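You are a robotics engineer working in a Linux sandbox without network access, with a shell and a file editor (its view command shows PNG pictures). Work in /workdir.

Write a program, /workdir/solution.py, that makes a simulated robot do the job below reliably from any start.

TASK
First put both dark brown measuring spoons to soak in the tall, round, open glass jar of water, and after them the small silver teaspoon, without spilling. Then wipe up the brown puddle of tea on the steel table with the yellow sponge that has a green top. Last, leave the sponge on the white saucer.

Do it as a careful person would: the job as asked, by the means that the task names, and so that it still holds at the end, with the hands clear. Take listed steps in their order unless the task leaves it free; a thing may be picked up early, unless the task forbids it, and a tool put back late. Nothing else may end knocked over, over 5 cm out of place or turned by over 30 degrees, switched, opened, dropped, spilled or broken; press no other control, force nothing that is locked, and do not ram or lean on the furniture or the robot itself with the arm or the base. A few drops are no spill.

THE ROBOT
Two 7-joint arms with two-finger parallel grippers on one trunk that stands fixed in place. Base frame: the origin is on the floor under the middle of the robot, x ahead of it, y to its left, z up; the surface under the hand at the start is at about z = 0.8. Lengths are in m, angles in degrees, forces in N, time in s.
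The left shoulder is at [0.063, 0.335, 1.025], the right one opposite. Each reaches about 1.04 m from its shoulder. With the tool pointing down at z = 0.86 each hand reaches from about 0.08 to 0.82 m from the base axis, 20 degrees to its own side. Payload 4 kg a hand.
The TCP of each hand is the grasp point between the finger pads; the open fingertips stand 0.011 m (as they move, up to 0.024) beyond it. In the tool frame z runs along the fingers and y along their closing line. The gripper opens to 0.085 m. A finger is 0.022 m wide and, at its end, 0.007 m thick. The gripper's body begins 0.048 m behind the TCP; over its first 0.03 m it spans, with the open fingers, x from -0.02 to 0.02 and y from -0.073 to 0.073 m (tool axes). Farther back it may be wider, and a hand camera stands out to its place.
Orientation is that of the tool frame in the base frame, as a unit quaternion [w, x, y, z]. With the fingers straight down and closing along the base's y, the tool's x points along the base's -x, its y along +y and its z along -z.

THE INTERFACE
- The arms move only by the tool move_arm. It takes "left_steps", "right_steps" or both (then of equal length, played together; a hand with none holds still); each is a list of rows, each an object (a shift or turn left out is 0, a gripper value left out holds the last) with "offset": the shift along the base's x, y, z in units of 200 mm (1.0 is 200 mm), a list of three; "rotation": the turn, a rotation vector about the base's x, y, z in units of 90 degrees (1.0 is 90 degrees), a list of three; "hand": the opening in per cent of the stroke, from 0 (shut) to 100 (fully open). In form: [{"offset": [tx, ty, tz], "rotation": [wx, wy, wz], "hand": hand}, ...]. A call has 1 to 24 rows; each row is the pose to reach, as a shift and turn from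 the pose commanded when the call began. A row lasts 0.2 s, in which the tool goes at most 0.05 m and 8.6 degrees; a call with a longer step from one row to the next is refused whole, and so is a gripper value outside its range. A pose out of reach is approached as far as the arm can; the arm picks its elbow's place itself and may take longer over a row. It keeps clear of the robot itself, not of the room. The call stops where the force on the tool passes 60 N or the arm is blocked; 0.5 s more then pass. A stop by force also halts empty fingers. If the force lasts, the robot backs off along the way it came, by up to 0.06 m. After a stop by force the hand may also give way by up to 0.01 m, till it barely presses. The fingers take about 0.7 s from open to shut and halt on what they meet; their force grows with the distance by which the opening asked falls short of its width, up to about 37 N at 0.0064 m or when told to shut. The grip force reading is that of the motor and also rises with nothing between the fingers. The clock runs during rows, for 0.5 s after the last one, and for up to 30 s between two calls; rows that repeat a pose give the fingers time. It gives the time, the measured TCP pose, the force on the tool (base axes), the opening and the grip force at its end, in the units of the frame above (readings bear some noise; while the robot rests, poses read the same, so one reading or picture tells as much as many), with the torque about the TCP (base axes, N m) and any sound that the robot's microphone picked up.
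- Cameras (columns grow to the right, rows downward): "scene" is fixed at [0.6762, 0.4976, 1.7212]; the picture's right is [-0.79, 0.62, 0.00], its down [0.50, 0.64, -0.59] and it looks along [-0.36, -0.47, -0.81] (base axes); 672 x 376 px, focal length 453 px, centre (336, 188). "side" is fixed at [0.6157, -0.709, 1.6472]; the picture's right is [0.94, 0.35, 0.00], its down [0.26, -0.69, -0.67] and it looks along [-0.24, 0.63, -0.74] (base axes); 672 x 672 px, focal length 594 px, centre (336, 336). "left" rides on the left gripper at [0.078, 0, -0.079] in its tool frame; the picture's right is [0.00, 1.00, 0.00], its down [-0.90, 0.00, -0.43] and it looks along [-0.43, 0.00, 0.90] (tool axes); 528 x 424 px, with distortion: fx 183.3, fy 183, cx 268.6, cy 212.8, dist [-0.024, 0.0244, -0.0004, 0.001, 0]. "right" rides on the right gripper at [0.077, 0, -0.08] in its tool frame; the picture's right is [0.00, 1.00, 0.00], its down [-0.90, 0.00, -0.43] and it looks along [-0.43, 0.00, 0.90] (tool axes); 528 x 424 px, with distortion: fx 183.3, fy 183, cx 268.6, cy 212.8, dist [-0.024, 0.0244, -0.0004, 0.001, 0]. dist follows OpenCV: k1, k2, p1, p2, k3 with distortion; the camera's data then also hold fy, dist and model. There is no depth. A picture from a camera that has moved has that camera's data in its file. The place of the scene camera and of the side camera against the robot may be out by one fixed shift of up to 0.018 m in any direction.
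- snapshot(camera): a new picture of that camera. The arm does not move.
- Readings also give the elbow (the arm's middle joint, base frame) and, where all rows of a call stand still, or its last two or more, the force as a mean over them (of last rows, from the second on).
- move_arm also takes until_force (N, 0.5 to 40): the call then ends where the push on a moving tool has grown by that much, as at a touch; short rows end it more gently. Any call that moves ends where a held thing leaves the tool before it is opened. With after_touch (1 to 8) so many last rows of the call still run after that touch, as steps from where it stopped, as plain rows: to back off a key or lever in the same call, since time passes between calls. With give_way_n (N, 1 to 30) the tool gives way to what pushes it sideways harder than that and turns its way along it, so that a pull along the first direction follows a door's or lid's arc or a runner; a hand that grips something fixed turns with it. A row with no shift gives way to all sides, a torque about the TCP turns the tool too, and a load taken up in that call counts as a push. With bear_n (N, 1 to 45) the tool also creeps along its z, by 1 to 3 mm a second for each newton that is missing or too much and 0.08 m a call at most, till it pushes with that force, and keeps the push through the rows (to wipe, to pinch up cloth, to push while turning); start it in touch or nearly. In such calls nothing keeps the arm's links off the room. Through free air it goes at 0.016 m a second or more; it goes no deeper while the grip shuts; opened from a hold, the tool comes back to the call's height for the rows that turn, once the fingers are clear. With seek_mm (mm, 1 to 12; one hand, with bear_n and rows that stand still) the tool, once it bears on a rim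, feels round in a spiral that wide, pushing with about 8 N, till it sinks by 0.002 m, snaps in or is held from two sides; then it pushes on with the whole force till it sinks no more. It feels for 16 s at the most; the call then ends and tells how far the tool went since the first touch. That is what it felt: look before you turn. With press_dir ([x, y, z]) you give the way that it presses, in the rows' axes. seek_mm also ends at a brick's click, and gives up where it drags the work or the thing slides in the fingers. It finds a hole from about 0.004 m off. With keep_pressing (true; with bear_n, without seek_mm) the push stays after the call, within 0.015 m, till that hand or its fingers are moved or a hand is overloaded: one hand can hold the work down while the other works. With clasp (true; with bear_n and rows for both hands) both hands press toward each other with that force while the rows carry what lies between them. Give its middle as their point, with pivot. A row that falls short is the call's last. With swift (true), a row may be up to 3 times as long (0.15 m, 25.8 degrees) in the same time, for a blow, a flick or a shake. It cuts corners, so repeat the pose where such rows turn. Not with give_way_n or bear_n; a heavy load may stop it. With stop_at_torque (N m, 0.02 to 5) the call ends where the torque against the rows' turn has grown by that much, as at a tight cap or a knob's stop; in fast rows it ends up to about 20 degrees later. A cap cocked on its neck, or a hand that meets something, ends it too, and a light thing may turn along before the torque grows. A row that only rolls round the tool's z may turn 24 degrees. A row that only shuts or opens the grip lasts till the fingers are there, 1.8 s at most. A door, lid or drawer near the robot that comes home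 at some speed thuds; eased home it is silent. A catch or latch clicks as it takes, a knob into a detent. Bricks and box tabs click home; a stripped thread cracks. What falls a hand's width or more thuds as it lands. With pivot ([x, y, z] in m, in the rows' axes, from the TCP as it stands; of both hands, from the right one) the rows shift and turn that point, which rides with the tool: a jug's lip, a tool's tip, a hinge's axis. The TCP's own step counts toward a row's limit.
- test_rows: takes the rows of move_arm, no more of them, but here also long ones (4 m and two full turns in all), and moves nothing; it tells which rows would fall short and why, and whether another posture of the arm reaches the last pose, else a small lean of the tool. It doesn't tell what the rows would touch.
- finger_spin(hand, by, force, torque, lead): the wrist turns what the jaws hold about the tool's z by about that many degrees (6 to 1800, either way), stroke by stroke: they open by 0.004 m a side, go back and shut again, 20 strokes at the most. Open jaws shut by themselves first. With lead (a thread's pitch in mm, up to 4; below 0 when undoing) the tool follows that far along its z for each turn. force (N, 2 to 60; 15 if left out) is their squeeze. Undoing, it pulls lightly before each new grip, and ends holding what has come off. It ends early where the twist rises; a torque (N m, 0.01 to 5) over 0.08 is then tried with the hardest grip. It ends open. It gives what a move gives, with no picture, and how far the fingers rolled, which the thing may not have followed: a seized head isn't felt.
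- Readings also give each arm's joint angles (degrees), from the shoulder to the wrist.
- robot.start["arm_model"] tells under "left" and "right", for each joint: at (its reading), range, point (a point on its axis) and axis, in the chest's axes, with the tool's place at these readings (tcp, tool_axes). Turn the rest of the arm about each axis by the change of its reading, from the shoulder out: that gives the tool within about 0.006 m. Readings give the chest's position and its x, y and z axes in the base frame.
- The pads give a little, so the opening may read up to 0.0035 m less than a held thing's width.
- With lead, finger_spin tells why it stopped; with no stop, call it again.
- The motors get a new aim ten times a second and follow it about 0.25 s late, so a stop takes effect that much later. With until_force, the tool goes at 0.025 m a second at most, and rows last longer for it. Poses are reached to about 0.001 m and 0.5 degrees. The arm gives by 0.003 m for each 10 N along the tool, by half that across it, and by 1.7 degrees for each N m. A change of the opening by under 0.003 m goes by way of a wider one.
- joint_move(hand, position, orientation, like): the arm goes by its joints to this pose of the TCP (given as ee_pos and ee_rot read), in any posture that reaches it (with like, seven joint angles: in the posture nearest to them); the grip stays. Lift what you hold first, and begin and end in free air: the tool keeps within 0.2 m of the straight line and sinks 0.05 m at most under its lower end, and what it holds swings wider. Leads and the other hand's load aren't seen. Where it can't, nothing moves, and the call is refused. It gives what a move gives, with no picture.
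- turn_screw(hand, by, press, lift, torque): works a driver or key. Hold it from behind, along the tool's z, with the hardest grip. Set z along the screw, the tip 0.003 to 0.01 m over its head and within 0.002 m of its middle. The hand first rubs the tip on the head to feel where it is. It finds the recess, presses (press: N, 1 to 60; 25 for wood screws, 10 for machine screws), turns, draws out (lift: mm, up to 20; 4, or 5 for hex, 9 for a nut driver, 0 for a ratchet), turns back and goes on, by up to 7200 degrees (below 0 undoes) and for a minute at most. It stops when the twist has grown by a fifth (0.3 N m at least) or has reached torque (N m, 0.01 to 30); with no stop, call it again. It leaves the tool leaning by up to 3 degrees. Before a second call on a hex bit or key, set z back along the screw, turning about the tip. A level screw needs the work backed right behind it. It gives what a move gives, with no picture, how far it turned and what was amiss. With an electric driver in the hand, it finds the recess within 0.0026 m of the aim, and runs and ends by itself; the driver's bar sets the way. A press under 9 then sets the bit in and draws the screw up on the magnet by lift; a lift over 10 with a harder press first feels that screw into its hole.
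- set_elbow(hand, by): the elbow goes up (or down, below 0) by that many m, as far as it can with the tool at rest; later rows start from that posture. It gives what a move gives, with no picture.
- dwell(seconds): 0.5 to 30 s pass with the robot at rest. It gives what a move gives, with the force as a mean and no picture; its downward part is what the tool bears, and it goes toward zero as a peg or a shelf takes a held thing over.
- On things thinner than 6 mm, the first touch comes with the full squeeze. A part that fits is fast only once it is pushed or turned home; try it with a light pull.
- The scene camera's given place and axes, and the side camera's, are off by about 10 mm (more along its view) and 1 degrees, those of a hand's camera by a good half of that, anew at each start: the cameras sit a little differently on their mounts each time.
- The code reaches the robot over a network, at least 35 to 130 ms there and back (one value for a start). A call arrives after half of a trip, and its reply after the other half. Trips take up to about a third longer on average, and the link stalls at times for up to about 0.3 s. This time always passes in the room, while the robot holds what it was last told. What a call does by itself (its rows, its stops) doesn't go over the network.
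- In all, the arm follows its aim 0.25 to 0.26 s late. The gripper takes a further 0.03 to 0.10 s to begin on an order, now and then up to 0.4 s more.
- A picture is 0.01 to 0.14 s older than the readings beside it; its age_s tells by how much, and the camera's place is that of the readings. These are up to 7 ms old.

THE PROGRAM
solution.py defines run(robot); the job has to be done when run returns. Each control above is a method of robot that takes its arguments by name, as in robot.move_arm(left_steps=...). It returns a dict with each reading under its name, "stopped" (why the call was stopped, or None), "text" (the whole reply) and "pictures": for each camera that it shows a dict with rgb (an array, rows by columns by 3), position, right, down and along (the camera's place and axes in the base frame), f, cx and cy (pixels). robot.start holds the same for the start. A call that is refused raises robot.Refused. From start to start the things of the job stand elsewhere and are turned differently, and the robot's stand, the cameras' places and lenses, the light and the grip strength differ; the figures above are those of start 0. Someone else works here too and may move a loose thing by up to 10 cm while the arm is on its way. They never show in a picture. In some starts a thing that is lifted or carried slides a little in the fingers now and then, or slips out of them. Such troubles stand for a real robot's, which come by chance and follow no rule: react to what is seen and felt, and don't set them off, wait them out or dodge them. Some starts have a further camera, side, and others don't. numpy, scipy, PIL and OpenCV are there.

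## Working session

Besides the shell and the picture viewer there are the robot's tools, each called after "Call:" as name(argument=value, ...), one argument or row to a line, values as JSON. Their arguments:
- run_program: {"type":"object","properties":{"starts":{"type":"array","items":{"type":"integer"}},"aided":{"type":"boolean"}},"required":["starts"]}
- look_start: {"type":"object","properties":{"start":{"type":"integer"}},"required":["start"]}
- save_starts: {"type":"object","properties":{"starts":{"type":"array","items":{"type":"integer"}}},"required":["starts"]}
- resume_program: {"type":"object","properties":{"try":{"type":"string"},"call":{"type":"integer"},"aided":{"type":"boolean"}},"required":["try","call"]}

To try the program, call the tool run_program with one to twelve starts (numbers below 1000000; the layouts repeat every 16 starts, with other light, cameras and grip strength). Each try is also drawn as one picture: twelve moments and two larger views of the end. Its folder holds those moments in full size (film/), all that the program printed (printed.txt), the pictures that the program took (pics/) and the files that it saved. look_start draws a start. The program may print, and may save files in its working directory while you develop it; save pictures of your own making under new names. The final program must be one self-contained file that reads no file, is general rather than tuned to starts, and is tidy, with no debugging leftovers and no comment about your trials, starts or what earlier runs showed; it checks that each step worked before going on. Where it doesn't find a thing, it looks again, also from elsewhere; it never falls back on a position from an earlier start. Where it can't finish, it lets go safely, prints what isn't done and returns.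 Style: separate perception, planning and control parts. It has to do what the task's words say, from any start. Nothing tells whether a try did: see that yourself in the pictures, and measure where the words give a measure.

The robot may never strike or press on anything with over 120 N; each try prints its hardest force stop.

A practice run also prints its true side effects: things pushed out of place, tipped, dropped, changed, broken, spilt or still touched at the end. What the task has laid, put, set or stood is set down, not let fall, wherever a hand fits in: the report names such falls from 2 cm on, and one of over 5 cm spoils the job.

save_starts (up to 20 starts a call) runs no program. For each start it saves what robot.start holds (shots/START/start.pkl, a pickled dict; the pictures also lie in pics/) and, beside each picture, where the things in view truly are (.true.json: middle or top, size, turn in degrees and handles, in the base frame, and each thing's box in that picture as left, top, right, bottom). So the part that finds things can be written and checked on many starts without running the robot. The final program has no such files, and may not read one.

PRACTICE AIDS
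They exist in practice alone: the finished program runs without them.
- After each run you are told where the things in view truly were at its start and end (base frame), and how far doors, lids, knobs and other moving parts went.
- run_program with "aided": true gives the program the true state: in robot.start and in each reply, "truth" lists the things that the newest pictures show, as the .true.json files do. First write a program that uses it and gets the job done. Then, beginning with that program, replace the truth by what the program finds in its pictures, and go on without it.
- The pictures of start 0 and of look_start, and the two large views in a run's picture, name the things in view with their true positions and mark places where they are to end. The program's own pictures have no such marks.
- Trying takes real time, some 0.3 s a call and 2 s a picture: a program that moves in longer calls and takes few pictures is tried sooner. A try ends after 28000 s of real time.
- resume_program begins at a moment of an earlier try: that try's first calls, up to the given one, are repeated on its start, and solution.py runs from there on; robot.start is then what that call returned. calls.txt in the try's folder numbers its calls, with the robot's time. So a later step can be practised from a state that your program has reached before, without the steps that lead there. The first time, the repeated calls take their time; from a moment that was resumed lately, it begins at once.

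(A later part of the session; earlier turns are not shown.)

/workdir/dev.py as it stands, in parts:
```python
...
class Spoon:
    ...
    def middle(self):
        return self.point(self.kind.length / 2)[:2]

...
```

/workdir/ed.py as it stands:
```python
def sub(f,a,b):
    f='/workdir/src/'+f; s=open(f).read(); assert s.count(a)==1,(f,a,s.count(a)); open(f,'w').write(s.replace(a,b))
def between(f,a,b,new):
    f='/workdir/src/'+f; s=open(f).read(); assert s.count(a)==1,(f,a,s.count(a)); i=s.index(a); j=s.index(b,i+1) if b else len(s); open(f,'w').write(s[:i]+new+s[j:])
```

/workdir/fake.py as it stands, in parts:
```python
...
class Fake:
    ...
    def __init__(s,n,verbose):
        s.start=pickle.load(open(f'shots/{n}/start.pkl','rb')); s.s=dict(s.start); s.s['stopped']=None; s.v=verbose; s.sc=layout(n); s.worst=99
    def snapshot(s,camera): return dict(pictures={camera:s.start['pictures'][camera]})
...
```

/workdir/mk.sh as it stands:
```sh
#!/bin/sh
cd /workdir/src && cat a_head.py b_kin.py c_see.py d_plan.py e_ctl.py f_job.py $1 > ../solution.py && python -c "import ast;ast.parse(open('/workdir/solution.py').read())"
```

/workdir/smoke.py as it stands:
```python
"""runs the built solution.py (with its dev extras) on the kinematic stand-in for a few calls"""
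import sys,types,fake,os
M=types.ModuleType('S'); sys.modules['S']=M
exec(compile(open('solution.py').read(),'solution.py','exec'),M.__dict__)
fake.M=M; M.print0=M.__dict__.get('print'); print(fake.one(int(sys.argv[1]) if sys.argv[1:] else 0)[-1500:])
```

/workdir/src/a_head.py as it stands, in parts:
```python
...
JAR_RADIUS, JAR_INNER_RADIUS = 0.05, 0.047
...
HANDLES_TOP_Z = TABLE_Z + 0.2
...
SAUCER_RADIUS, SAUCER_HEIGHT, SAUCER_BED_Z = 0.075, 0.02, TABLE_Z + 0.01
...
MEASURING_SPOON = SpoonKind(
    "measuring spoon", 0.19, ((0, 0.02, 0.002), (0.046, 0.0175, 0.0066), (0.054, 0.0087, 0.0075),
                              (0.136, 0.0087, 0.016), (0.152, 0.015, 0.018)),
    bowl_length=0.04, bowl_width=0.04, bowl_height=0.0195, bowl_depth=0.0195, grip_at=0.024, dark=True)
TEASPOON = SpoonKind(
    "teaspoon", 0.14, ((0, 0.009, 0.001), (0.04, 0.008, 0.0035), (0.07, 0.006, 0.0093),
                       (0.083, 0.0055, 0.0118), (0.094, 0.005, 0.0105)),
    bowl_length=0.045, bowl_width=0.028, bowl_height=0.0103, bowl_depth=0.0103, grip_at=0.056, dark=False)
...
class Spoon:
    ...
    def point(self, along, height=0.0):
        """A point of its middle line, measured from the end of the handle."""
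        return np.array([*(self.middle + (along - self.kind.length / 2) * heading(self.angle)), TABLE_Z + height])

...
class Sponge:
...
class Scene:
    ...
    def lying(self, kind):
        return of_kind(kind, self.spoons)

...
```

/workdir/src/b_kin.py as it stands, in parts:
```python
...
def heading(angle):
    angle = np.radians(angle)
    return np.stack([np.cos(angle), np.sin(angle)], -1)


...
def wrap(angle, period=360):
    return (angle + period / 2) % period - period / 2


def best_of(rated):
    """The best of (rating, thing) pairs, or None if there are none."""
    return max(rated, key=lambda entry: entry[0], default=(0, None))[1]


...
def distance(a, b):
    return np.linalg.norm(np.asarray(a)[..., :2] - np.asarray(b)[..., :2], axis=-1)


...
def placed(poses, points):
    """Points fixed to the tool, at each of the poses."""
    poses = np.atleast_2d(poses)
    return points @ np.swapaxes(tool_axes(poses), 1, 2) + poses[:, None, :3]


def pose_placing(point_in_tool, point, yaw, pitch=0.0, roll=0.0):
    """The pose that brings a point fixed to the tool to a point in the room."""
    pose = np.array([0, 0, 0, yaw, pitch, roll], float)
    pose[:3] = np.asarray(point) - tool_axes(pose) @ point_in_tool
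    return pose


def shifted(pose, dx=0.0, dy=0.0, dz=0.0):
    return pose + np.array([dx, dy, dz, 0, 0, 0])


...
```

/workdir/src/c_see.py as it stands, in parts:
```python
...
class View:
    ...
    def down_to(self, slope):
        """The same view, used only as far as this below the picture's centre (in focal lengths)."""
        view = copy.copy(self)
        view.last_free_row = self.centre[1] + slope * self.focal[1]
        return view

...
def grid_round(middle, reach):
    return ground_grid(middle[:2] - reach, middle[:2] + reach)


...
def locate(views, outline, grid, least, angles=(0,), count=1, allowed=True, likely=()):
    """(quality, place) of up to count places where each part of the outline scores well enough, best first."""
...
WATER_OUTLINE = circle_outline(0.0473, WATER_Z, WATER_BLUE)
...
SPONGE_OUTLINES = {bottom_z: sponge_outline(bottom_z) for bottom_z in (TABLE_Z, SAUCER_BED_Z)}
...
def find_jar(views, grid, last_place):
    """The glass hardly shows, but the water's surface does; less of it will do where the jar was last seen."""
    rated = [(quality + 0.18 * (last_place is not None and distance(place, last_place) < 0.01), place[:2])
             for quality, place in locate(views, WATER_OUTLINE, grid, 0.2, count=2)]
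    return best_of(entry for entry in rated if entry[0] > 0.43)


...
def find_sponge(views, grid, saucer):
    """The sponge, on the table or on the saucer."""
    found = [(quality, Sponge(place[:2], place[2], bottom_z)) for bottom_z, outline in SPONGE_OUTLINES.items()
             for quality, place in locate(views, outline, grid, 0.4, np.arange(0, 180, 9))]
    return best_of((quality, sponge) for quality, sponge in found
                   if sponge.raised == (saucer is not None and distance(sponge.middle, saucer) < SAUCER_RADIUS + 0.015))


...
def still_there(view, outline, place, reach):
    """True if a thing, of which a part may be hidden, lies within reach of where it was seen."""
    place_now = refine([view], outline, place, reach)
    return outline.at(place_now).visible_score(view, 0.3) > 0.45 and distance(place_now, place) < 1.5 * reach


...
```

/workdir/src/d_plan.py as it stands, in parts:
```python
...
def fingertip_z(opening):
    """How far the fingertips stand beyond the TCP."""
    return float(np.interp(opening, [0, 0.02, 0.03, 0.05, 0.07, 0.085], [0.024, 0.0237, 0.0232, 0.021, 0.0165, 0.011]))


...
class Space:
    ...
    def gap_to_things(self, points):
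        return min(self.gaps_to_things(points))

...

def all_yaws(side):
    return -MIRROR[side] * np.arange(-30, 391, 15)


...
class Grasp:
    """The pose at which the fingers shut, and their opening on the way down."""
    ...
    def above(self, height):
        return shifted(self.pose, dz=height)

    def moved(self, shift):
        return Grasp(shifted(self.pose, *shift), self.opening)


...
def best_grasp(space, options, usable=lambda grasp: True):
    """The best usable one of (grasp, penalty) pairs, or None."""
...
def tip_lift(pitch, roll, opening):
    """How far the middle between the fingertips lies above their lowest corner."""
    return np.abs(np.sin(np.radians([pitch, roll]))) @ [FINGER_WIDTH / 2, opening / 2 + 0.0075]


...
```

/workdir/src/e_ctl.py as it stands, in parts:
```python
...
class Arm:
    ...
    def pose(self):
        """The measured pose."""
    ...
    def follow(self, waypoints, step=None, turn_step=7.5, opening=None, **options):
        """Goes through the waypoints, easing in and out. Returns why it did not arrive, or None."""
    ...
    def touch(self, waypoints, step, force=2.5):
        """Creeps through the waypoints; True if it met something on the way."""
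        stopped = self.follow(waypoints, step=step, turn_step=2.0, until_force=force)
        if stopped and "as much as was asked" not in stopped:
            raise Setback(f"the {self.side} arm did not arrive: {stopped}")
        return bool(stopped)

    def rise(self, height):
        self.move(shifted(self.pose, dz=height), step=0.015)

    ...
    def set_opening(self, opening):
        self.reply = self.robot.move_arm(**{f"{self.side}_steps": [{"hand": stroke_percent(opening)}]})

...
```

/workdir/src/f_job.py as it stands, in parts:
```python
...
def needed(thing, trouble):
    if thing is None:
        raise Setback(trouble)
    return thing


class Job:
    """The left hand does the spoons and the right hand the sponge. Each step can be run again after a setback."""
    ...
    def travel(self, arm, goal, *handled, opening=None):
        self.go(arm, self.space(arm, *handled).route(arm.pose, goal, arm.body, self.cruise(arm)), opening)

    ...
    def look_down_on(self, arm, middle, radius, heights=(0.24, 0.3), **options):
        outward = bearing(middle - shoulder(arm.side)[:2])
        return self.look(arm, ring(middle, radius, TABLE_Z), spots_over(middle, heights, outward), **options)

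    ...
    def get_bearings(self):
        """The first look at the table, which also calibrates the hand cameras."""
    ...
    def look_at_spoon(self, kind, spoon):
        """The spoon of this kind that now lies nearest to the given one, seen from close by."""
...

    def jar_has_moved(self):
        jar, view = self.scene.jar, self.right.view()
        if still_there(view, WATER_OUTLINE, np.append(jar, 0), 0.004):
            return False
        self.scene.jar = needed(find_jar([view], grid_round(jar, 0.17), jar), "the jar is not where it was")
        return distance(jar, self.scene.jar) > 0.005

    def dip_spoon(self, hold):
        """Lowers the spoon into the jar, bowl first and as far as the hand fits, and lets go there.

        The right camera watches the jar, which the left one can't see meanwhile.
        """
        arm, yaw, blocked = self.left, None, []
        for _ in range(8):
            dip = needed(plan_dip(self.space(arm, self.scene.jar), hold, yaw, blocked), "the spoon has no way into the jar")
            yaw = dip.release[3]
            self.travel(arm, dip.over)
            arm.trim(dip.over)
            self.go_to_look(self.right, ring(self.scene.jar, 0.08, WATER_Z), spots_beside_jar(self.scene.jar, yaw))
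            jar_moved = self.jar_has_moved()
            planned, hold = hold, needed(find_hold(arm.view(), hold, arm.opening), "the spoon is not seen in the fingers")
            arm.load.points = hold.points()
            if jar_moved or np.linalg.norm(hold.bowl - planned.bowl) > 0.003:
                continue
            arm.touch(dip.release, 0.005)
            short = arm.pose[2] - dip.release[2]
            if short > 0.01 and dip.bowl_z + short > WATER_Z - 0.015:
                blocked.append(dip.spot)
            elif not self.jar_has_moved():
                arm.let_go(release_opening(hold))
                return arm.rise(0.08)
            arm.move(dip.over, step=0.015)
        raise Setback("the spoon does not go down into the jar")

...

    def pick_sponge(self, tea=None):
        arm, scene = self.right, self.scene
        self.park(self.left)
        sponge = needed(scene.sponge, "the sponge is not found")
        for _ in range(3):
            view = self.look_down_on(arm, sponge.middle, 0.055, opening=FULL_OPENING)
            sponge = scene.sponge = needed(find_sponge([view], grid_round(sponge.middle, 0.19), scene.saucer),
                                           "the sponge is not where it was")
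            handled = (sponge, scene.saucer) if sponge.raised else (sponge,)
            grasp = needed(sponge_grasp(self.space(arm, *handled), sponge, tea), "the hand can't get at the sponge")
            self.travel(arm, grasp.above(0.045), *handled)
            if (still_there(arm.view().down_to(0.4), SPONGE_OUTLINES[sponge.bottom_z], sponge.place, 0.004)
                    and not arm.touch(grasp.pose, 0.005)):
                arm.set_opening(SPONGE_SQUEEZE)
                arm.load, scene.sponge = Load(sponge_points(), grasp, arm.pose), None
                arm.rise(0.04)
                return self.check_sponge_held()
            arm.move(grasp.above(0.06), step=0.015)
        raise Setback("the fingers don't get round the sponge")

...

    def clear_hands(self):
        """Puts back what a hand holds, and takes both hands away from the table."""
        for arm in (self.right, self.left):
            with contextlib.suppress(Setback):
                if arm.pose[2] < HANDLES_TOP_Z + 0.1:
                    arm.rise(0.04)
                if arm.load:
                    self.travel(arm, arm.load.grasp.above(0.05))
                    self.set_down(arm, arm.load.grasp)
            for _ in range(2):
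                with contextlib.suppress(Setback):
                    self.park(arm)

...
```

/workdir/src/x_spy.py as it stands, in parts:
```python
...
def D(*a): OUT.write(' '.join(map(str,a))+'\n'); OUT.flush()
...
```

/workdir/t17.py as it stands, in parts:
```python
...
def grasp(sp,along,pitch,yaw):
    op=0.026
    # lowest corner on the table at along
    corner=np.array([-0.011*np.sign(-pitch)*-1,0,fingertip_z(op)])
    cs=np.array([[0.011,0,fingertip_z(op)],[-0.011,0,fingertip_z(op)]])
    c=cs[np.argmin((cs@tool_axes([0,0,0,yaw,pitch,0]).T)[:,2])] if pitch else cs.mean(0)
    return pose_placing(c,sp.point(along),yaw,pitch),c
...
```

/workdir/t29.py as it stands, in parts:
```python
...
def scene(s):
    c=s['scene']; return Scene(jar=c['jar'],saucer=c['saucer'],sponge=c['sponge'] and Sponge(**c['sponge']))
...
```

```bash
cd /workdir && cat t31.py && ls runs | tail -30 && tail -60 runs/024_start55/dbg.txt
```

```text
"""random landing places of a dropped spoon: how often is there a grasp, or a shift after which there is one"""
import fake,numpy as np,time,sys
M=fake.M
def one(n):
    r=np.random.default_rng(n); sc=fake.layout(n%16); kind=(M.MEASURING_SPOON,M.FACE_DOWN_SPOON,M.TEASPOON,M.TEASPOON)[n//16%4]
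    sc.note_open_ground()
    sc.spoons=[s for s in sc.spoons[1:] if kind.dark and (s is not sc.lying(M.MEASURING_SPOON)[0])]
    while True:
        base=sc.jar if r.random()<0.6 else np.array([0.5,0.15])
        sp=M.Spoon(kind,base+r.uniform(-0.17,0.17,2),r.uniform(0,360))
        pts=np.array([sp.point(a)[:2] for a in np.linspace(0,kind.length,12)])
        if M.distance(pts,sc.jar).min()>0.056 and M.distance(sp.bowl,sc.jar)>0.05+kind.bowl_width/2 and pts[:,0].min()>0.3 and pts[:,0].max()<sc.jar[0]+0.06: break
    sc.spoons.append(sp); sc.note_open_ground()
    other=np.array([M.shoulder('right'),[0.15,-0.35,1.43],[0.45,-0.42,1.44],[0.45,-0.42,1.13]])
    space=M.Space(sc,'left',other,None,(sp,)); t=time.process_time()
    g=M.spoon_grasp(space,sp)
    if g: return 'ok',f'{n} {g.pose[4:]}'
    p=M.plan_shift(space,sp); t=time.process_time()-t
    info=f'{n} {kind.name} {sp.place} jar {sc.jar} d {M.distance(pts,sc.jar).min():.3f} {t:.1f}s'
    if not p: return 'none',info
    p=(p[0],p[0].moved(p[1])); moved=M.Spoon(kind,sp.middle+(p[1].pose-p[0].pose)[:2],sp.angle); sc.spoons[-1]=moved
    g=M.spoon_grasp(M.Space(sc,'left',other,None,(moved,)),moved)
    start=np.array([*(sp.middle-[0.05,0]),1.1,180,0,0])
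    w=space.route(start,p[0].above(0.04),M.hand_points(p[0].opening),M.HIGH_CRUISE)
    held=M.Hold.taken(sp,p[0].pose).points(); s2=M.Space(sc,'left',other,held,(moved,))
    w2=s2.route(p[0].above(0.05),p[1].above(0.05),np.vstack([M.hand_points(0.01),held]),M.HIGH_CRUISE)
    return ('shift' if g and w and w2 else 'shiftbad'),info+f' {p[0].pose} by {(p[1].pose-p[0].pose)[:2]} g {bool(g)} ways {w and len(w)} {w2 and len(w2)}'
if __name__=='__main__':
    from multiprocessing import Pool; import collections
    R=Pool(2).map(one,range(int(sys.argv[1])))
    print(collections.Counter(k for k,_ in R))
    for k,i in R:
        if k!='ok': print(k,i)
018_start33
018_start36
018_start40
018_start43
018_start48
018_start53
019_start31
019_start38
019_start40
019_start44
020_start31
020_start38
020_start40
020_start44
021_start45
021_start46
021_start47
021_start50
021_start51
021_start52
022_start52
023_start51
024_start54
024_start55
024_start56
024_start57
024_start58
024_start59
024_start60
024_start65
    find_jar None (1.7s)
    find_saucer [ 0.5207 -0.4366] (1.9s)
    find_sponge Sponge(middle=array([ 0.6029, -0.1277]), angle=np.float64(163.054940958394), bottom_z=0.8) (3.2s)
    possible_spoons [[0.723, teaspoon[0.5454 0.5753 5.686 ]], [0.442, teaspoon[  0.477    0.5743 176.2932]], [0.408, teaspoon[  0.5023   0.575  176.3643]]] (6.0s)
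  1591.7 pick_sponge    r 12   p[0.5467, -0.1593, 0.9589] q[23, 32, 6, 79, -4, 69, 14] F[0.1, -0.9, 0.3] w0.0852 g0.1  
  pic 211 right pick_sponge
    truth [('measu', [0.465, 0.403, 0.849], -41.0, 27), ('glass', [0.488, 0.37, 0.849], 33.0, 90), ('measu', [0.447, 0.399, 0.823], -55.0, 152), ('teasp', [0.431, 0.484, 0.809], -66.0, 19), ('spong', [0.604, -0.127, 0.816], None, None), ('sauce', [0.521, -0.435, 0.81], -1.0, 0)]
    find_sponge Sponge(middle=array([ 0.6037, -0.1272]), angle=np.float64(163.29753889307915), bottom_z=0.8) (0.5s)
    saucer_grasp Grasp(pose=array([ 0.5207, -0.4366, 0.8383, -45. , 0. , 0. ]), opening=0.085) (0.0s)
    wiping_strokes (43, 6) mean [  0.6904  -0.1677   0.8283 -30.       0.       0.    ] (1.4s)
    sponge_grasp Grasp(pose=array([ 0.6037, -0.1272, 0.8283, -196.7025, 0. , 0. ]), opening=0.085) (1.5s)
  1596.3 pick_sponge    r  9   p[0.6017, -0.1271, 0.8732] q[29, 45, 17, 72, -13, 64, -28] F[0.2, 0.7, -0.3] w0.0852 g0.0  
  pic 212 right pick_sponge
    truth [('measu', [0.465, 0.403, 0.849], -41.0, 27), ('glass', [0.488, 0.37, 0.849], 33.0, 90), ('measu', [0.447, 0.399, 0.823], -55.0, 152), ('teasp', [0.431, 0.484, 0.809], -66.0, 19), ('spong', [0.604, -0.127, 0.816], None, None), ('sauce', [0.521, -0.435, 0.81], -1.0, 0)]
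    still_there True (0.1s)
  1599.3 pick_sponge    r 11 U p[0.6054, -0.1271, 0.8288] q[28, 49, 16, 74, -14, 59, -27] F[0.6, -0.5, -0.6] w0.0852 g0.1  
  1601.1 pick_sponge    r  1   p[0.6054, -0.1265, 0.8315] q[29, 48, 16, 74, -14, 59, -27] F[0.2, 0.6, 2.7] w0.0495 g6.6  
  1602.7 pick_sponge    r  5   p[0.6052, -0.1268, 0.8697] q[29, 46, 16, 72, -13, 64, -28] F[-0.5, -0.9, -0.8] w0.0488 g5.2  
  pic 213 right check_sponge_held
    truth [('measu', [0.465, 0.403, 0.849], -41.0, 27), ('glass', [0.488, 0.37, 0.849], 33.0, 90), ('measu', [0.447, 0.399, 0.823], -55.0, 152), ('teasp', [0.431, 0.484, 0.809], -66.0, 19), ('spong', [0.603, -0.126, 0.851], None, None), ('sauce', [0.521, -0.435, 0.81], -1.0, 0)]
    sponge_in_fingers True (0.0s)
    wiping_strokes (43, 6) mean [   0.6843   -0.1849    0.8283 -195.        0.        0.    ] (1.0s)
  1605.8 wipe           r  6   p[0.716, -0.1236, 0.8615] q[21, 64, 16, 34, -14, 83, -28] F[0.7, -0.2, -0.7] w0.0488 g4.8  
  1609.2 wipe           r 16 U p[0.7152, -0.1196, 0.8332] q[22, 65, 15, 37, -14, 79, -28] F[1.0, 0.3, 1.3] w0.0488 g5.9 stopped in row 14 (right hand): the force on the tool changed by as much as was  
  1613.1 wipe           r 16 B p[0.6733, -0.2391, 0.8286] q[14, 53, 14, 64, -13, 64, -15] F[2.5, 0.3, 4.2] w0.0494 g6.4  
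  1616.9 wipe           r 16 B p[0.6877, -0.117, 0.828] q[24, 60, 14, 48, -13, 73, -28] F[0.0, -2.6, 5.4] w0.0494 g7.4  
  1620.8 wipe           r 16 B p[0.6684, -0.2331, 0.8277] q[15, 53, 13, 64, -12, 64, -16] F[-2.0, 0.6, 5.4] w0.0494 g6.4  
  1624.6 wipe           r 16 B p[0.7166, -0.1257, 0.828] q[21, 64, 14, 39, -12, 78, -28] F[-0.5, -3.3, 5.4] w0.0494 g6.9  
  1626.5 wipe           r  6   p[0.7141, -0.1229, 0.8744] q[21, 62, 13, 34, -12, 84, -28] F[-0.6, 0.5, 0.3] w0.0487 g5.3  
  pic 214 right check_sponge_held
    truth [('measu', [0.465, 0.403, 0.849], -41.0, 27), ('glass', [0.488, 0.37, 0.849], 33.0, 90), ('measu', [0.447, 0.399, 0.823], -55.0, 152), ('teasp', [0.431, 0.484, 0.809], -66.0, 19), ('spong', [0.713, -0.122, 0.856], None, None), ('sauce', [0.521, -0.435, 0.81], -1.0, 0)]
    sponge_in_fingers True (0.0s)
  1629.0 wipe_up        r  8   p[0.5951, -0.1095, 0.9714] q[29, 40, 14, 62, -9, 78, -32] F[-0.3, -0.3, -0.2] w0.0487 g5.2  
  pic 215 right wipe_up
    truth [('measu', [0.465, 0.403, 0.849], -41.0, 27), ('glass', [0.488, 0.37, 0.849], 33.0, 90), ('measu', [0.447, 0.399, 0.823], -55.0, 152), ('teasp', [0.431, 0.484, 0.809], -66.0, 19), ('spong', [0.594, -0.109, 0.953], None, None), ('sauce', [0.521, -0.435, 0.81], -1.0, 0)]
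  1631.1 wipe_up        r  6   p[0.6182, -0.2102, 0.987] q[14, 49, 12, 44, -13, 99, -21] F[-0.1, 0.3, 0.4] w0.0487 g4.5  
  pic 216 right wipe_up
    truth [('measu', [0.465, 0.403, 0.849], -41.0, 27), ('glass', [0.488, 0.37, 0.849], 33.0, 90), ('measu', [0.447, 0.399, 0.823], -55.0, 152), ('teasp', [0.431, 0.484, 0.809], -66.0, 19), ('spong', [0.614, -0.209, 0.97], None, None), ('sauce', [0.521, -0.435, 0.81], -1.0, 0)]
    find_tea_left [] (0.0s)
  1634.2 leave_sponge_o r 11   p[0.4642, -0.4085, 1.0081] q[-2, 25, 14, 84, -6, 84, 2] F[0.6, 0.0, -0.3] w0.0487 g4.5  
  pic 217 right leave_sponge_on_saucer
    truth [('measu', [0.465, 0.403, 0.849], -41.0, 27), ('glass', [0.488, 0.37, 0.849], 33.0, 90), ('measu', [0.447, 0.399, 0.823], -55.0, 152), ('teasp', [0.431, 0.484, 0.809], -66.0, 19), ('spong', [0.459, -0.407, 0.99], None, None), ('sauce', [0.521, -0.435, 0.81], -1.0, 0)]
    find_saucer [ 0.5218 -0.4363] (0.3s)
    saucer_grasp Grasp(pose=array([ 0.5218, -0.4363, 0.8383, -195. , 0. , 0. ]), opening=0.085) (0.0s)
  1637.0 leave_sponge_o r  7   p[0.5202, -0.4366, 0.882] q[-4, 32, 15, 96, -10, 53, 7] F[0.6, -0.4, 0.2] w0.0487 g5.3  
  pic 218 right leave_sponge_on_saucer
    truth [('measu', [0.465, 0.403, 0.849], -41.0, 27), ('glass', [0.488, 0.37, 0.849], 33.0, 90), ('measu', [0.447, 0.399, 0.823], -55.0, 152), ('teasp', [0.431, 0.484, 0.809], -66.0, 19), ('spong', [0.519, -0.436, 0.864], None, None), ('sauce', [0.521, -0.435, 0.81], -1.0, 0)]
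    still_there True (0.1s)
  1640.3 set_down       r 12 U p[0.5227, -0.4352, 0.8528] q[-4, 35, 14, 97, -10, 49, 7] F[-0.7, -0.4, 0.0] w0.0487 g5.4  
  1642.5 set_down       r 12 U p[0.5211, -0.4352, 0.8405] q[-4, 36, 14, 98, -11, 47, 8] F[-0.4, 0.3, 1.4] w0.0487 g5.4 stopped in row 8 (right hand): the force on the tool changed by as much as was a 
  1643.7 set_down       r  3   p[0.5216, -0.4361, 0.8412] q[-4, 36, 14, 98, -11, 47, 8] F[-0.5, -0.1, 1.0] w0.0487 g6.0  
  1645.0 set_down       r  1   p[0.5216, -0.4361, 0.841] q[-4, 36, 14, 98, -11, 47, 8] F[-0.9, -0.6, -0.4] w0.0848 g0.1  
  1647.0 set_down       r  7   p[0.5213, -0.4355, 0.9011] q[-3, 31, 15, 94, -9, 56, 6] F[0.0, 0.6, -0.5] w0.0848 g0.0  
  1648.7 check_sponge_o r  5   p[0.4376, -0.4247, 0.959] q[-2, 16, 16, 105, -5, 59, 5] F[0.1, -0.3, 0.4] w0.0848 g0.0  
  pic 219 right check_sponge_on_saucer
    truth [('measu', [0.465, 0.403, 0.849], -41.0, 27), ('glass', [0.488, 0.37, 0.849], 33.0, 90), ('measu', [0.447, 0.399, 0.823], -55.0, 152), ('teasp', [0.431, 0.484, 0.809], -66.0, 19), ('spong', [0.52, -0.436, 0.827], None, None), ('sauce', [0.521, -0.435, 0.81], -1.0, 0)]
    find_saucer [ 0.5217 -0.4342] (0.2s)
    find_sponge Sponge(middle=array([ 0.52 , -0.4354]), angle=np.float64(164.64319203670675), bottom_z=0.81) (0.3s)
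  1651.0 clear_hands    r  5   p[0.437, -0.423, 0.9997] q[-1, 14, 16, 100, -4, 67, 3] F[0.4, -0.1, 0.5] w0.0848 g0.1  
  1652.9 park           r  6   p[0.4493, -0.4225, 1.1307] q[-1, 12, 16, 78, -3, 91, 2] F[-0.3, -0.4, -1.0] w0.0848 g0.0  
```

```bash
cd /workdir && grep -n "TESTDROP\|SETBACK" runs/024_start60/dbg.txt | cut -c1-150 | tail -32; grep -n "find_sponge\|still_there" runs/024_start60/dbg.txt | tail -50 | cut -c1-150
```

```text
45:TESTDROP measuring spoon 0.26 [  0.434    0.1488   1.0812 180.4584   0.0009   0.2292]
48:SETBACK test drop of the measuring spoon
92:SETBACK the hand can't get at the measuring spoon
134:SETBACK the hand can't get at the measuring spoon
177:SETBACK the hand can't get at the measuring spoon
221:SETBACK the hand can't get at the measuring spoon
264:SETBACK the hand can't get at the measuring spoon
307:SETBACK the hand can't get at the measuring spoon
351:SETBACK the hand can't get at the measuring spoon
394:SETBACK the hand can't get at the measuring spoon
438:SETBACK the hand can't get at the measuring spoon
481:SETBACK the hand can't get at the measuring spoon
524:SETBACK the hand can't get at the measuring spoon
568:SETBACK the hand can't get at the measuring spoon
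611:SETBACK the hand can't get at the measuring spoon
650:TESTDROP sponge 0.85 [   0.4681   -0.3553    1.0067 -194.9019   11.9202    0.0538]
653:SETBACK test drop of the sponge
677:SETBACK the sponge is not found
701:SETBACK the sponge is not found
757:SETBACK the fingers don't get round the sponge
814:SETBACK the fingers don't get round the sponge
874:SETBACK the fingers don't get round the sponge
932:SETBACK the fingers don't get round the sponge
21:    find_sponge Sponge(middle=array([ 0.4598, -0.0117]), angle=np.float64(167.45592943508353), bottom_z=0.8) (5.2s)
39:    still_there True (0.1s)
71:    find_sponge Sponge(middle=array([ 0.4599, -0.0118]), angle=np.float64(168.33163000544343), bottom_z=0.8) (5.3s)
113:    find_sponge Sponge(middle=array([ 0.4601, -0.0114]), angle=np.float64(167.5292865311186), bottom_z=0.8) (2.9s)
156:    find_sponge Sponge(middle=array([ 0.4596, -0.0115]), angle=np.float64(167.5124683774717), bottom_z=0.8) (3.2s)
200:    find_sponge Sponge(middle=array([ 0.46 , -0.0115]), angle=np.float64(167.46156980097467), bottom_z=0.8) (3.1s)
243:    find_sponge Sponge(middle=array([ 0.4599, -0.012 ]), angle=np.float64(167.3487839961742), bottom_z=0.8) (3.1s)
286:    find_sponge Sponge(middle=array([ 0.4603, -0.0113]), angle=np.float64(167.15062989547826), bottom_z=0.8) (4.7s)
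330:    find_sponge Sponge(middle=array([ 0.4597, -0.0114]), angle=np.float64(167.15128653500508), bottom_z=0.8) (4.0s)
373:    find_sponge Sponge(middle=array([ 0.46 , -0.0113]), angle=np.float64(166.9041510600846), bottom_z=0.8) (4.6s)
417:    find_sponge Sponge(middle=array([ 0.4598, -0.0117]), angle=np.float64(166.93302312197522), bottom_z=0.8) (3.6s)
460:    find_sponge Sponge(middle=array([ 0.46 , -0.0112]), angle=np.float64(167.68230251475396), bottom_z=0.8) (4.9s)
503:    find_sponge Sponge(middle=array([ 0.4599, -0.0114]), angle=np.float64(166.97594459020627), bottom_z=0.8) (6.0s)
547:    find_sponge Sponge(middle=array([ 0.4597, -0.0117]), angle=np.float64(167.76052820836563), bottom_z=0.8) (3.3s)
590:    find_sponge Sponge(middle=array([ 0.4602, -0.0114]), angle=np.float64(167.01756080945054), bottom_z=0.8) (4.7s)
618:    find_sponge Sponge(middle=array([ 0.4601, -0.0115]), angle=np.float64(167.81614587458634), bottom_z=0.8) (0.3s)
625:    still_there True (0.1s)
674:    find_sponge None (3.5s)
698:    find_sponge None (4.6s)
721:    find_sponge Sponge(middle=array([ 0.4378, -0.3572]), angle=np.float64(158.73101497467678), bottom_z=0.81) (4.2s)
727:    find_sponge Sponge(middle=array([ 0.4399, -0.3559]), angle=np.float64(164.19873188964985), bottom_z=0.81) (0.7s)
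733:    still_there False (0.1s)
738:    find_sponge Sponge(middle=array([ 0.4426, -0.359 ]), angle=np.float64(161.06299053492043), bottom_z=0.81) (0.6s)
744:    still_there False (0.1s)
749:    find_sponge Sponge(middle=array([ 0.4391, -0.3575]), angle=np.float64(161.14440922998008), bottom_z=0.81) (0.4s)
755:    still_there False (0.1s)
778:    find_sponge None (3.3s)
784:    find_sponge Sponge(middle=array([ 0.4415, -0.3565]), angle=np.float64(164.58118088601205), bottom_z=0.81) (0.5s)
790:    still_there False (0.1s)
795:    find_sponge Sponge(middle=array([ 0.4426, -0.3585]), angle=np.float64(160.7155663824185), bottom_z=0.81) (0.3s)
801:    still_there False (0.1s)
806:    find_sponge Sponge(middle=array([ 0.4388, -0.3573]), angle=np.float64(160.78689557423482), bottom_z=0.81) (0.5s)
812:    still_there False (0.1s)
838:    find_sponge Sponge(middle=array([ 0.4374, -0.3571]), angle=np.float64(158.72926384482597), bottom_z=0.81) (4.6s)
844:    find_sponge Sponge(middle=array([ 0.4428, -0.3587]), angle=np.float64(160.89787379084717), bottom_z=0.81) (0.4s)
850:    still_there False (0.1s)
855:    find_sponge Sponge(middle=array([ 0.4395, -0.3578]), angle=np.float64(161.7690209060298), bottom_z=0.81) (0.5s)
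861:    still_there False (0.1s)
866:    find_sponge Sponge(middle=array([ 0.4398, -0.3566]), angle=np.float64(163.97645197935125), bottom_z=0.81) (0.4s)
872:    still_there False (0.1s)
896:    find_sponge None (3.5s)
902:    find_sponge Sponge(middle=array([ 0.4426, -0.3589]), angle=np.float64(161.50746716967896), bottom_z=0.81) (0.4s)
908:    still_there False (0.0s)
913:    find_sponge Sponge(middle=array([ 0.4389, -0.3577]), angle=np.float64(161.02913530610337), bottom_z=0.81) (0.4s)
919:    still_there False (0.0s)
924:    find_sponge Sponge(middle=array([ 0.4419, -0.3567]), angle=np.float64(164.5237886867743), bottom_z=0.81) (0.6s)
930:    still_there False (0.1s)
```

```bash
cd /workdir && cp -r src src_bak6 && cat > /tmp/e1.py <<'EOF'
import sys; sys.path.insert(0,'/workdir')
from ed import *
between('f_job.py','    def jar_has_moved(self):','    def dip_spoon','''    def jar_has_moved(self, may_be_hidden=False):
        jar, view = self.scene.jar, self.right.view()
        if still_there(view, WATER_OUTLINE, np.append(jar, 0), 0.004):
            return False
        found = find_jar([view], grid_round(jar, 0.17), jar)
        self.scene.jar = jar if found is None and may_be_hidden else needed(found, "the jar is not where it was")
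        return distance(jar, self.scene.jar) > 0.005

''')
sub('f_job.py','elif not self.jar_has_moved():','elif not self.jar_has_moved(may_be_hidden=True):')
sub('f_job.py','''    def clear_hands(self):
        """Puts back what a hand holds, and takes both hands away from the table."""
        for arm in (self.right, self.left):
            with contextlib.suppress(Setback):
                if arm.pose[2] < HANDLES_TOP_Z + 0.1:
                    arm.rise(0.04)
''','''    def clear_hands(self):
        """Puts back what a hand holds, and takes both hands away from the table."""
        for arm in (self.right, self.left):
            with contextlib.suppress(Setback):
                arm.rise(height_to_get_clear(arm.pose, arm.body, self.scene.jar))
''')
sub('d_plan.py','''def all_yaws(side):''','''def height_to_get_clear(pose, body, jar):
    """How far a hand has to go straight up before it may travel: off the table, and right out of the jar."""
    points = placed(pose, body)[0]
    in_jar = [] if jar is None else points[distance(points, jar) < JAR_RADIUS, 2]
    return max([0.04 * (pose[2] < HANDLES_TOP_Z + 0.1), *(HANDLES_TOP_Z + 0.03 - z for z in in_jar)])


def all_yaws(side):''')
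sub('f_job.py','''        for _ in range(3):
            view = self.look_down_on(arm, sponge.middle''','''        for by_touch_alone in (False, False, True):
            view = self.look_down_on(arm, sponge.middle''')
sub('f_job.py','''            if (still_there(arm.view().down_to(0.4), SPONGE_OUTLINES[sponge.bottom_z], sponge.place, 0.004)
                    and not arm.touch(grasp.pose, 0.005)):
''','''            seen = still_there(arm.view().down_to(0.4), SPONGE_OUTLINES[sponge.bottom_z], sponge.place, 0.004)
            if (seen or by_touch_alone) and not arm.touch(grasp.pose, 0.005):
''')
sub('f_job.py','''    def pick_sponge(self, tea=None):
''','''    def pick_sponge(self, tea=None):
        """A sponge that lies askew never quite fits its outline from close by, so the last try does without that."""
''')
sub('c_see.py','''    found = [(quality, Sponge(place[:2], place[2], bottom_z)) for bottom_z, outline in SPONGE_OUTLINES.items()
             for quality, place in locate(views, outline, grid, 0.4, np.arange(0, 180, 9))]
    return best_of((quality, sponge) for quality, sponge in found
                   if sponge.raised == (saucer is not None and distance(sponge.middle, saucer) < SAUCER_RADIUS + 0.015))
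''','''    def at_likely_height(sponge):
        return sponge.raised == (saucer is not None and distance(sponge.middle, saucer) < SAUCER_RADIUS + 0.015)

    found = [(quality, Sponge(place[:2], place[2], bottom_z)) for bottom_z, outline in SPONGE_OUTLINES.items()
             for quality, place in locate(views, outline, grid, 0.4, np.arange(0, 180, 9))]
    return best_of((quality + at_likely_height(sponge), sponge) for quality, sponge in found)
''')
EOF
python /tmp/e1.py && cat > src/x_drag.py <<'EOF'

def _test(robot):
    job=Job(robot); job.get_bearings(); arm=job.left
    def one(spoon,along,z,pitch,direction,force):
        kind=spoon.kind
        spoon=job.look_at_spoon(kind,spoon)
        space=job.space(arm,spoon)
        tips=spoon.point(along,z+tip_lift(pitch,0,0))
        g=best_grasp(space,[(Grasp(pose_placing([0,0,fingertip_z(0)],tips,yaw,pitch),0.0),abs(wrap(yaw-spoon.angle,180))/90) for yaw in all_yaws('left')])
        D('TEST',kind.name,along,pitch,direction,force,g)
        job.travel(arm,g.above(0.04),spoon,opening=0.0)
        t=arm.touch(g.above(-0.012),0.003,force=1.5); D('touched',t,arm.pose-g.pose); arm.view()
        sh=0.06*heading(spoon.angle+direction)
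        k=dict(bear_n=force,press_dir=[0,0,-1]) if force else {}
        D('stop',arm.follow(shifted(arm.pose,*sh),step=0.006,**k)); arm.view()
        arm.rise(0.05); arm.set_opening(0.05)
        new=job.look_at_spoon(kind,spoon.moved(sh)); D('RESULT',kind.name,along,pitch,direction,force,'asked',sh,'point moved',(new.point(along)-spoon.point(along))[:2],'turned',wrap(new.angle-spoon.angle))
        return new
    def open_dir(spoon):
        def room(d): return min(job.space(arm,spoon).gap_to_things(np.array([spoon.moved(0.06*heading(spoon.angle+d)).point(a) for a in np.linspace(0,spoon.kind.length,8)])),0.06)-abs(spoon.moved(0.06*heading(spoon.angle+d)).middle[0]-0.45)*0.2
        return max((90,-90,60,-60,120,-120),key=room)
    m=job.scene.lying(MEASURING_SPOON)[0]; t=job.scene.lying(TEASPOON)[0]
    for along,z,pitch,force in((0.17,0.008,0,3),(0.03,0.005,0,3),(0.1,0.012,-25,3),(0.17,0.008,-25,0)):
        try: m=one(m,along,z,pitch,open_dir(m),force)
        except Setback as e: D('fail',e); job.clear_hands()
    for along,z,pitch,force in((0.1175,0.005,0,3),(0.02,0.002,0,3),(0.07,0.009,-25,3),(0.1175,0.005,-25,3)):
        try: t=one(t,along,z,pitch,open_dir(t),force)
        except Setback as e: D('fail',e); job.clear_hands()
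    job.clear_hands()
_run=_test
EOF
./mk.sh "x_spy.py x_drag.py" && timeout 500 python smoke.py 0 | tail; grep -n "RESULT\|TEST\|fail" dbg.txt | cut -c1-200
```

```text
  EXC s)
                 ~~~~~~~~~~~~~~~~~~~^^^^^^^^^^^^^^^^^^^^^^^^^^^^^^^^^^^^^^^^^^^
  File "solution.py", line 1949, in f
    r=getattr(s.r,n)(**k); tag=chain()[0]
  File "/workdir/fake.py", line 36, in move_arm
    if 'hand' in r: s.s[h+'_opening']=r['hand']*0.00085 or s.width
                                                           ^^^^^^^
AttributeError: 'Fake' object has no attribute 'width'

  t 28.900000000000002
22:TEST measuring spoon 0.17 0 60 3 Grasp(pose=array([  0.447,   0.199,   0.832, 180.   ,   0.   ,   0.   ]), opening=0.0)
```

```bash
cd /workdir && sed -i 's/s.worst=99$/s.worst=99; s.width=0.001/' fake.py && timeout 500 python smoke.py 0 | tail -5; grep -n "RESULT\|TEST\|fail" dbg.txt | cut -c1-200
```

```text
== 0 t 251 cpu 5
  t 250.60000000000002
22:TEST measuring spoon 0.17 0 60 3 Grasp(pose=array([  0.447,   0.199,   0.832, 180.   ,   0.   ,   0.   ]), opening=0.0)
37:RESULT measuring spoon 0.17 0 60 3 asked [0.03  0.052] point moved [0. 0.] turned 0.0
43:TEST measuring spoon 0.03 0 60 3 Grasp(pose=array([0.307, 0.199, 0.829, 0.   , 0.   , 0.   ]), opening=0.0)
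60:RESULT measuring spoon 0.03 0 60 3 asked [0.03  0.052] point moved [0. 0.] turned 0.0
66:TEST measuring spoon 0.1 -25 60 3 Grasp(pose=array([  0.3842,   0.2062,   0.8384,  45.    , -25.    ,   0.    ]), opening=0.0)
82:RESULT measuring spoon 0.1 -25 60 3 asked [0.03  0.052] point moved [0. 0.] turned 0.0
88:TEST measuring spoon 0.17 -25 60 0 Grasp(pose=array([  0.4542,   0.2062,   0.8344,  45.    , -25.    ,   0.    ]), opening=0.0)
105:RESULT measuring spoon 0.17 -25 60 0 asked [0.03  0.052] point moved [0. 0.] turned 0.0
111:TEST teaspoon 0.1175 0 60 3 Grasp(pose=array([ 0.3433,  0.3359,  0.829 , 60.    ,  0.    ,  0.    ]), opening=0.0)
128:RESULT teaspoon 0.1175 0 60 3 asked [-0.0318  0.0509] point moved [0. 0.] turned 0.0
134:TEST teaspoon 0.02 0 60 3 Grasp(pose=array([ 0.2975,  0.2499,  0.826 , 60.    ,  0.    ,  0.    ]), opening=0.0)
151:RESULT teaspoon 0.02 0 60 3 asked [-0.0318  0.0509] point moved [0. 0.] turned 0.0
157:TEST teaspoon 0.07 -25 60 3 Grasp(pose=array([  0.3236,   0.3038,   0.8354,  75.    , -25.    ,   0.    ]), opening=0.0)
174:RESULT teaspoon 0.07 -25 60 3 asked [-0.0318  0.0509] point moved [0. 0.] turned 0.0
180:TEST teaspoon 0.1175 -25 60 3 Grasp(pose=array([  0.3433,   0.3258,   0.8314, 270.    , -25.    ,   0.    ]), opening=0.0)
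195:RESULT teaspoon 0.1175 -25 60 3 asked [-0.0318  0.0509] point moved [0. 0.] turned 0.0
```

Call:
run_program(
  starts=[0],
  aided=true,
)

```text
start 0: the program ran to its end; ended at 218 s after 102 calls; force stops 0; side effects: none; picture: runs/025_start0/film.png
truly, at the start (base frame, m): measuring spoon middle [0.372, 0.199, 0.803], turned 0.0 degrees; glass storage jar middle [0.686, 0.18, 0.882], turned -151.0 degrees; measuring spoon middle [0.369, 0.128, 0.803], turned 0.0 degrees; teaspoon middle [0.321, 0.294, 0.807], turned 62.0 degrees; sponge middle [0.298, -0.138, 0.816]; saucer middle [0.382, -0.373, 0.81], turned -66.0 degrees
truly, at the end (base frame, m): measuring spoon middle [0.448, 0.253, 0.803], turned -6.0 degrees; glass storage jar middle [0.686, 0.18, 0.882], turned -151.0 degrees; measuring spoon middle [0.369, 0.128, 0.803], turned 0.0 degrees; teaspoon middle [0.29, 0.342, 0.807], turned 63.0 degrees; sponge middle [0.298, -0.138, 0.816]; saucer middle [0.382, -0.373, 0.81], turned -66.0 degrees; rock sugar tub middle [0.65, -0.56, 0.835], turned -87.0 degrees
truly, parts that move: front handle of the herb box turns from 0 (shut) to 95 (open) degrees: 0 at the start, 0 to 0 on the way, 0 at the end; front handle of the second large storage box turns from 0 (shut) to 95 (open) degrees: 0 at the start, 0 to 0 on the way, 0 at the end; front handle of the first large storage box turns from 0 (shut) to 95 (open) degrees: 0 at the start, 0 to 0 on the way, 0 at the end
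EXC :
  File "solution.py", line 1992, in run
    try: _run(spy)
         ~~~~^^^^^
  File "solution.py", line 2023, in _test
    try: t=one(t,along,z,pitch,open_dir(t),force)
           ~~~^^^^^^^^^^^^^^^^^^^^^^^^^^^^^^^^^^^
  File "solution.py", line 2007, in one
    job.travel(arm,g.above(0.04),spoon,opening=0.0)
                   ^^^^^^^
AttributeError: 'NoneType' object has no attribute 'above'

EXC , line 2023, in _test
    try: t=one(t,along,z,pitch,open_dir(t),force)
           ~~~^^^^^^^^^^^^^^^^^^^^^^^^^^^^^^^^^^^
  File "solution.py", line 2007, in one
    job.travel(arm,g.above(0.04),spoon,opening=0.0)
                   ^^^^^^^
AttributeError: 'NoneType' object has no attribute 'above'

t 217.5
```

```bash
cd /workdir && grep -A9 "TEST" runs/025_start0/dbg.txt | grep -v "truth\|pic" | cut -c1-200; grep "RESULT\|stop " runs/025_start0/dbg.txt; grep " B \| BP " runs/025_start0/dbg.txt | cut -c1-170
```

```text
TEST measuring spoon 0.17 0 60 3 Grasp(pose=array([  0.4476,   0.1992,   0.832 , 180.    ,   0.    ,   0.    ]), opening=0.0)
    71.2 -              l 15   p[0.4481, 0.1989, 0.8717] q[21, 26, 3, 108, -2, 45, -16] F[0.4, 0.7, -0.3] w0.0 g29.5  
    75.1 -              l 20 U p[0.4466, 0.1999, 0.8326] q[20, 30, 3, 111, -2, 39, -16] F[0.5, 0.2, 0.2] w0.0 g27.5 stopped in row 17 (left hand): the force on the tool changed by as much as was a 
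touched True [-0.001   0.0007  0.0006 -0.1146 -0.0001  0.1146]
    78.4 -              l 13 BP p[0.4763, 0.2516, 0.8328] q[12, 32, 3, 108, -2, 40, -8] F[-0.4, -1.2, 3.7] w0.0 g26.6  
stop None
--
TEST measuring spoon 0.03 0 -60 3 Grasp(pose=array([  0.3366,   0.2432,   0.829 , 180.    ,   0.    ,   0.    ]), opening=0.0)
    95.4 -              l  5   p[0.3364, 0.2443, 0.8701] q[16, 14, -1, 130, 1, 36, -18] F[0.7, -0.3, -0.6] w0.0 g29.7  
    99.2 -              l 20 U p[0.3357, 0.2434, 0.8312] q[17, 20, -1, 133, 1, 27, -18] F[-0.6, 0.3, 1.8] w0.0 g27.1 stopped in row 16 (left hand): the force on the tool changed by as much as was a 
touched True [-0.0009  0.0002  0.0022  0.0002 -0.1146 -0.2292]
   102.4 -              l 13 BP p[0.3648, 0.1895, 0.8278] q[24, 24, 0, 125, 1, 31, -25] F[0.5, -0.1, 0.0] w0.0 g29.4  
stop None
--
TEST measuring spoon 0.1 -25 60 3 Grasp(pose=array([  0.4234,   0.2271,   0.8384,  45.    , -25.    ,   0.    ]), opening=0.0)
   120.5 -              l 17   p[0.4237, 0.2263, 0.8771] q[-14, 36, -23, 100, -7, 63, 132] F[0.2, -1.1, 0.7] w0.0 g28.0  
   124.1 -              l 19 U p[0.4221, 0.2273, 0.8413] q[-14, 39, -23, 102, -6, 57, 133] F[0.3, -0.4, 0.2] w0.0 g28.3 stopped in row 15 (left hand): the force on the tool changed by as much as was a
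touched True [-0.0013  0.0002  0.0029  0.0658 -0.0498 -0.1109]
   127.4 -              l 13 BP p[0.4547, 0.2781, 0.8291] q[-18, 44, -21, 96, -3, 61, 137] F[-0.7, 0.0, 0.7] w0.0 g28.1  
stop None
--
TEST measuring spoon 0.17 -25 60 0 Grasp(pose=array([  0.4962,   0.2218,   0.8344,  45.    , -25.    ,   0.    ]), opening=0.0)
   148.3 -              l 14   p[0.4461, 0.2128, 1.0307] q[-2, 12, -10, 98, -13, 67, 78] F[-0.1, 0.2, 0.6] w0.0001 g28.2  
   151.7 -              l 14   p[0.498, 0.2225, 0.8735] q[-7, 43, -15, 85, -9, 70, 134] F[0.2, -0.8, 0.8] w0.0001 g28.5  
   155.9 -              l 20 U p[0.4948, 0.2206, 0.8307] q[-7, 46, -15, 88, -9, 64, 135] F[-0.3, -0.1, 1.0] w0.0001 g28.4 stopped in row 18 (left hand): the force on the tool changed by as much as was
touched True [-0.0014 -0.0012 -0.0037  0.0428 -0.0069 -0.0076]
   159.2 -              l 13   p[0.5278, 0.2713, 0.8316] q[-12, 49, -14, 79, -7, 70, 138] F[-0.7, -0.7, 3.1] w0.0001 g27.2  
stop None
--
TEST teaspoon 0.1175 0 60 3 Grasp(pose=array([ 0.3429,  0.336 ,  0.829 , 60.    ,  0.    ,  0.    ]), opening=0.0)
   186.4 -              l 19   p[0.3258, 0.2908, 1.03] q[25, -9, 16, 118, 1, 65, 20] F[0.6, -0.3, -0.7] w0.0 g27.6  
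   190.8 -              l 19   p[0.3422, 0.3342, 0.8699] q[24, 14, 30, 131, -12, 37, 135] F[-0.4, -0.2, 0.6] w0.0 g27.1  
   194.6 -              l 20 U p[0.3422, 0.3379, 0.8297] q[18, 21, 25, 134, -18, 28, 142] F[0.2, -0.4, -0.5] w0.0 g26.6 stopped in row 16 (left hand): the force on the tool changed by as much as was a
touched True [-0.0007  0.0019  0.0007 -0.0979 -0.0421  0.1566]
   197.8 -              l 13 BP p[0.3095, 0.3882, 0.829] q[6, 18, 24, 139, -17, 25, 153] F[0.6, -1.8, 3.4] w0.0 g26.7  
stop None
--
TEST teaspoon 0.02 0 60 3 None
Traceback (most recent call last):
  File "solution.py", line 1992, in run
    try: _run(spy)
         ~~~~^^^^^
  File "solution.py", line 2023, in _test
    try: t=one(t,along,z,pitch,open_dir(t),force)
           ~~~^^^^^^^^^^^^^^^^^^^^^^^^^^^^^^^^^^^
  File "solution.py", line 2007, in one
    job.travel(arm,g.above(0.04),spoon,opening=0.0)
stop None
RESULT measuring spoon 0.17 0 60 3 asked [0.0298 0.0521] point moved [0.029  0.0396] turned -1.8353337076486014
stop None
RESULT measuring spoon 0.03 0 -60 3 asked [ 0.0284 -0.0528] point moved [ 0.0102 -0.0204] turned -0.5719875203095626
stop None
RESULT measuring spoon 0.1 -25 60 3 asked [0.0322 0.0506] point moved [ 0.0026 -0.0013] turned -1.1243876263740162
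stop None
RESULT measuring spoon 0.17 -25 60 0 asked [0.0329 0.0502] point moved [0.0331 0.0303] turned -2.885972618301139
stop None
RESULT teaspoon 0.1175 0 60 3 asked [-0.0337  0.0497] point moved [-0.0313  0.0482] turned 1.7537296956247417
    78.4 -              l 13 BP p[0.4763, 0.2516, 0.8328] q[12, 32, 3, 108, -2, 40, -8] F[-0.4, -1.2, 3.7] w0.0 g26.6  
   102.4 -              l 13 BP p[0.3648, 0.1895, 0.8278] q[24, 24, 0, 125, 1, 31, -25] F[0.5, -0.1, 0.0] w0.0 g29.4  
   127.4 -              l 13 BP p[0.4547, 0.2781, 0.8291] q[-18, 44, -21, 96, -3, 61, 137] F[-0.7, 0.0, 0.7] w0.0 g28.1  
   197.8 -              l 13 BP p[0.3095, 0.3882, 0.829] q[6, 18, 24, 139, -17, 25, 153] F[0.6, -1.8, 3.4] w0.0 g26.7  
```

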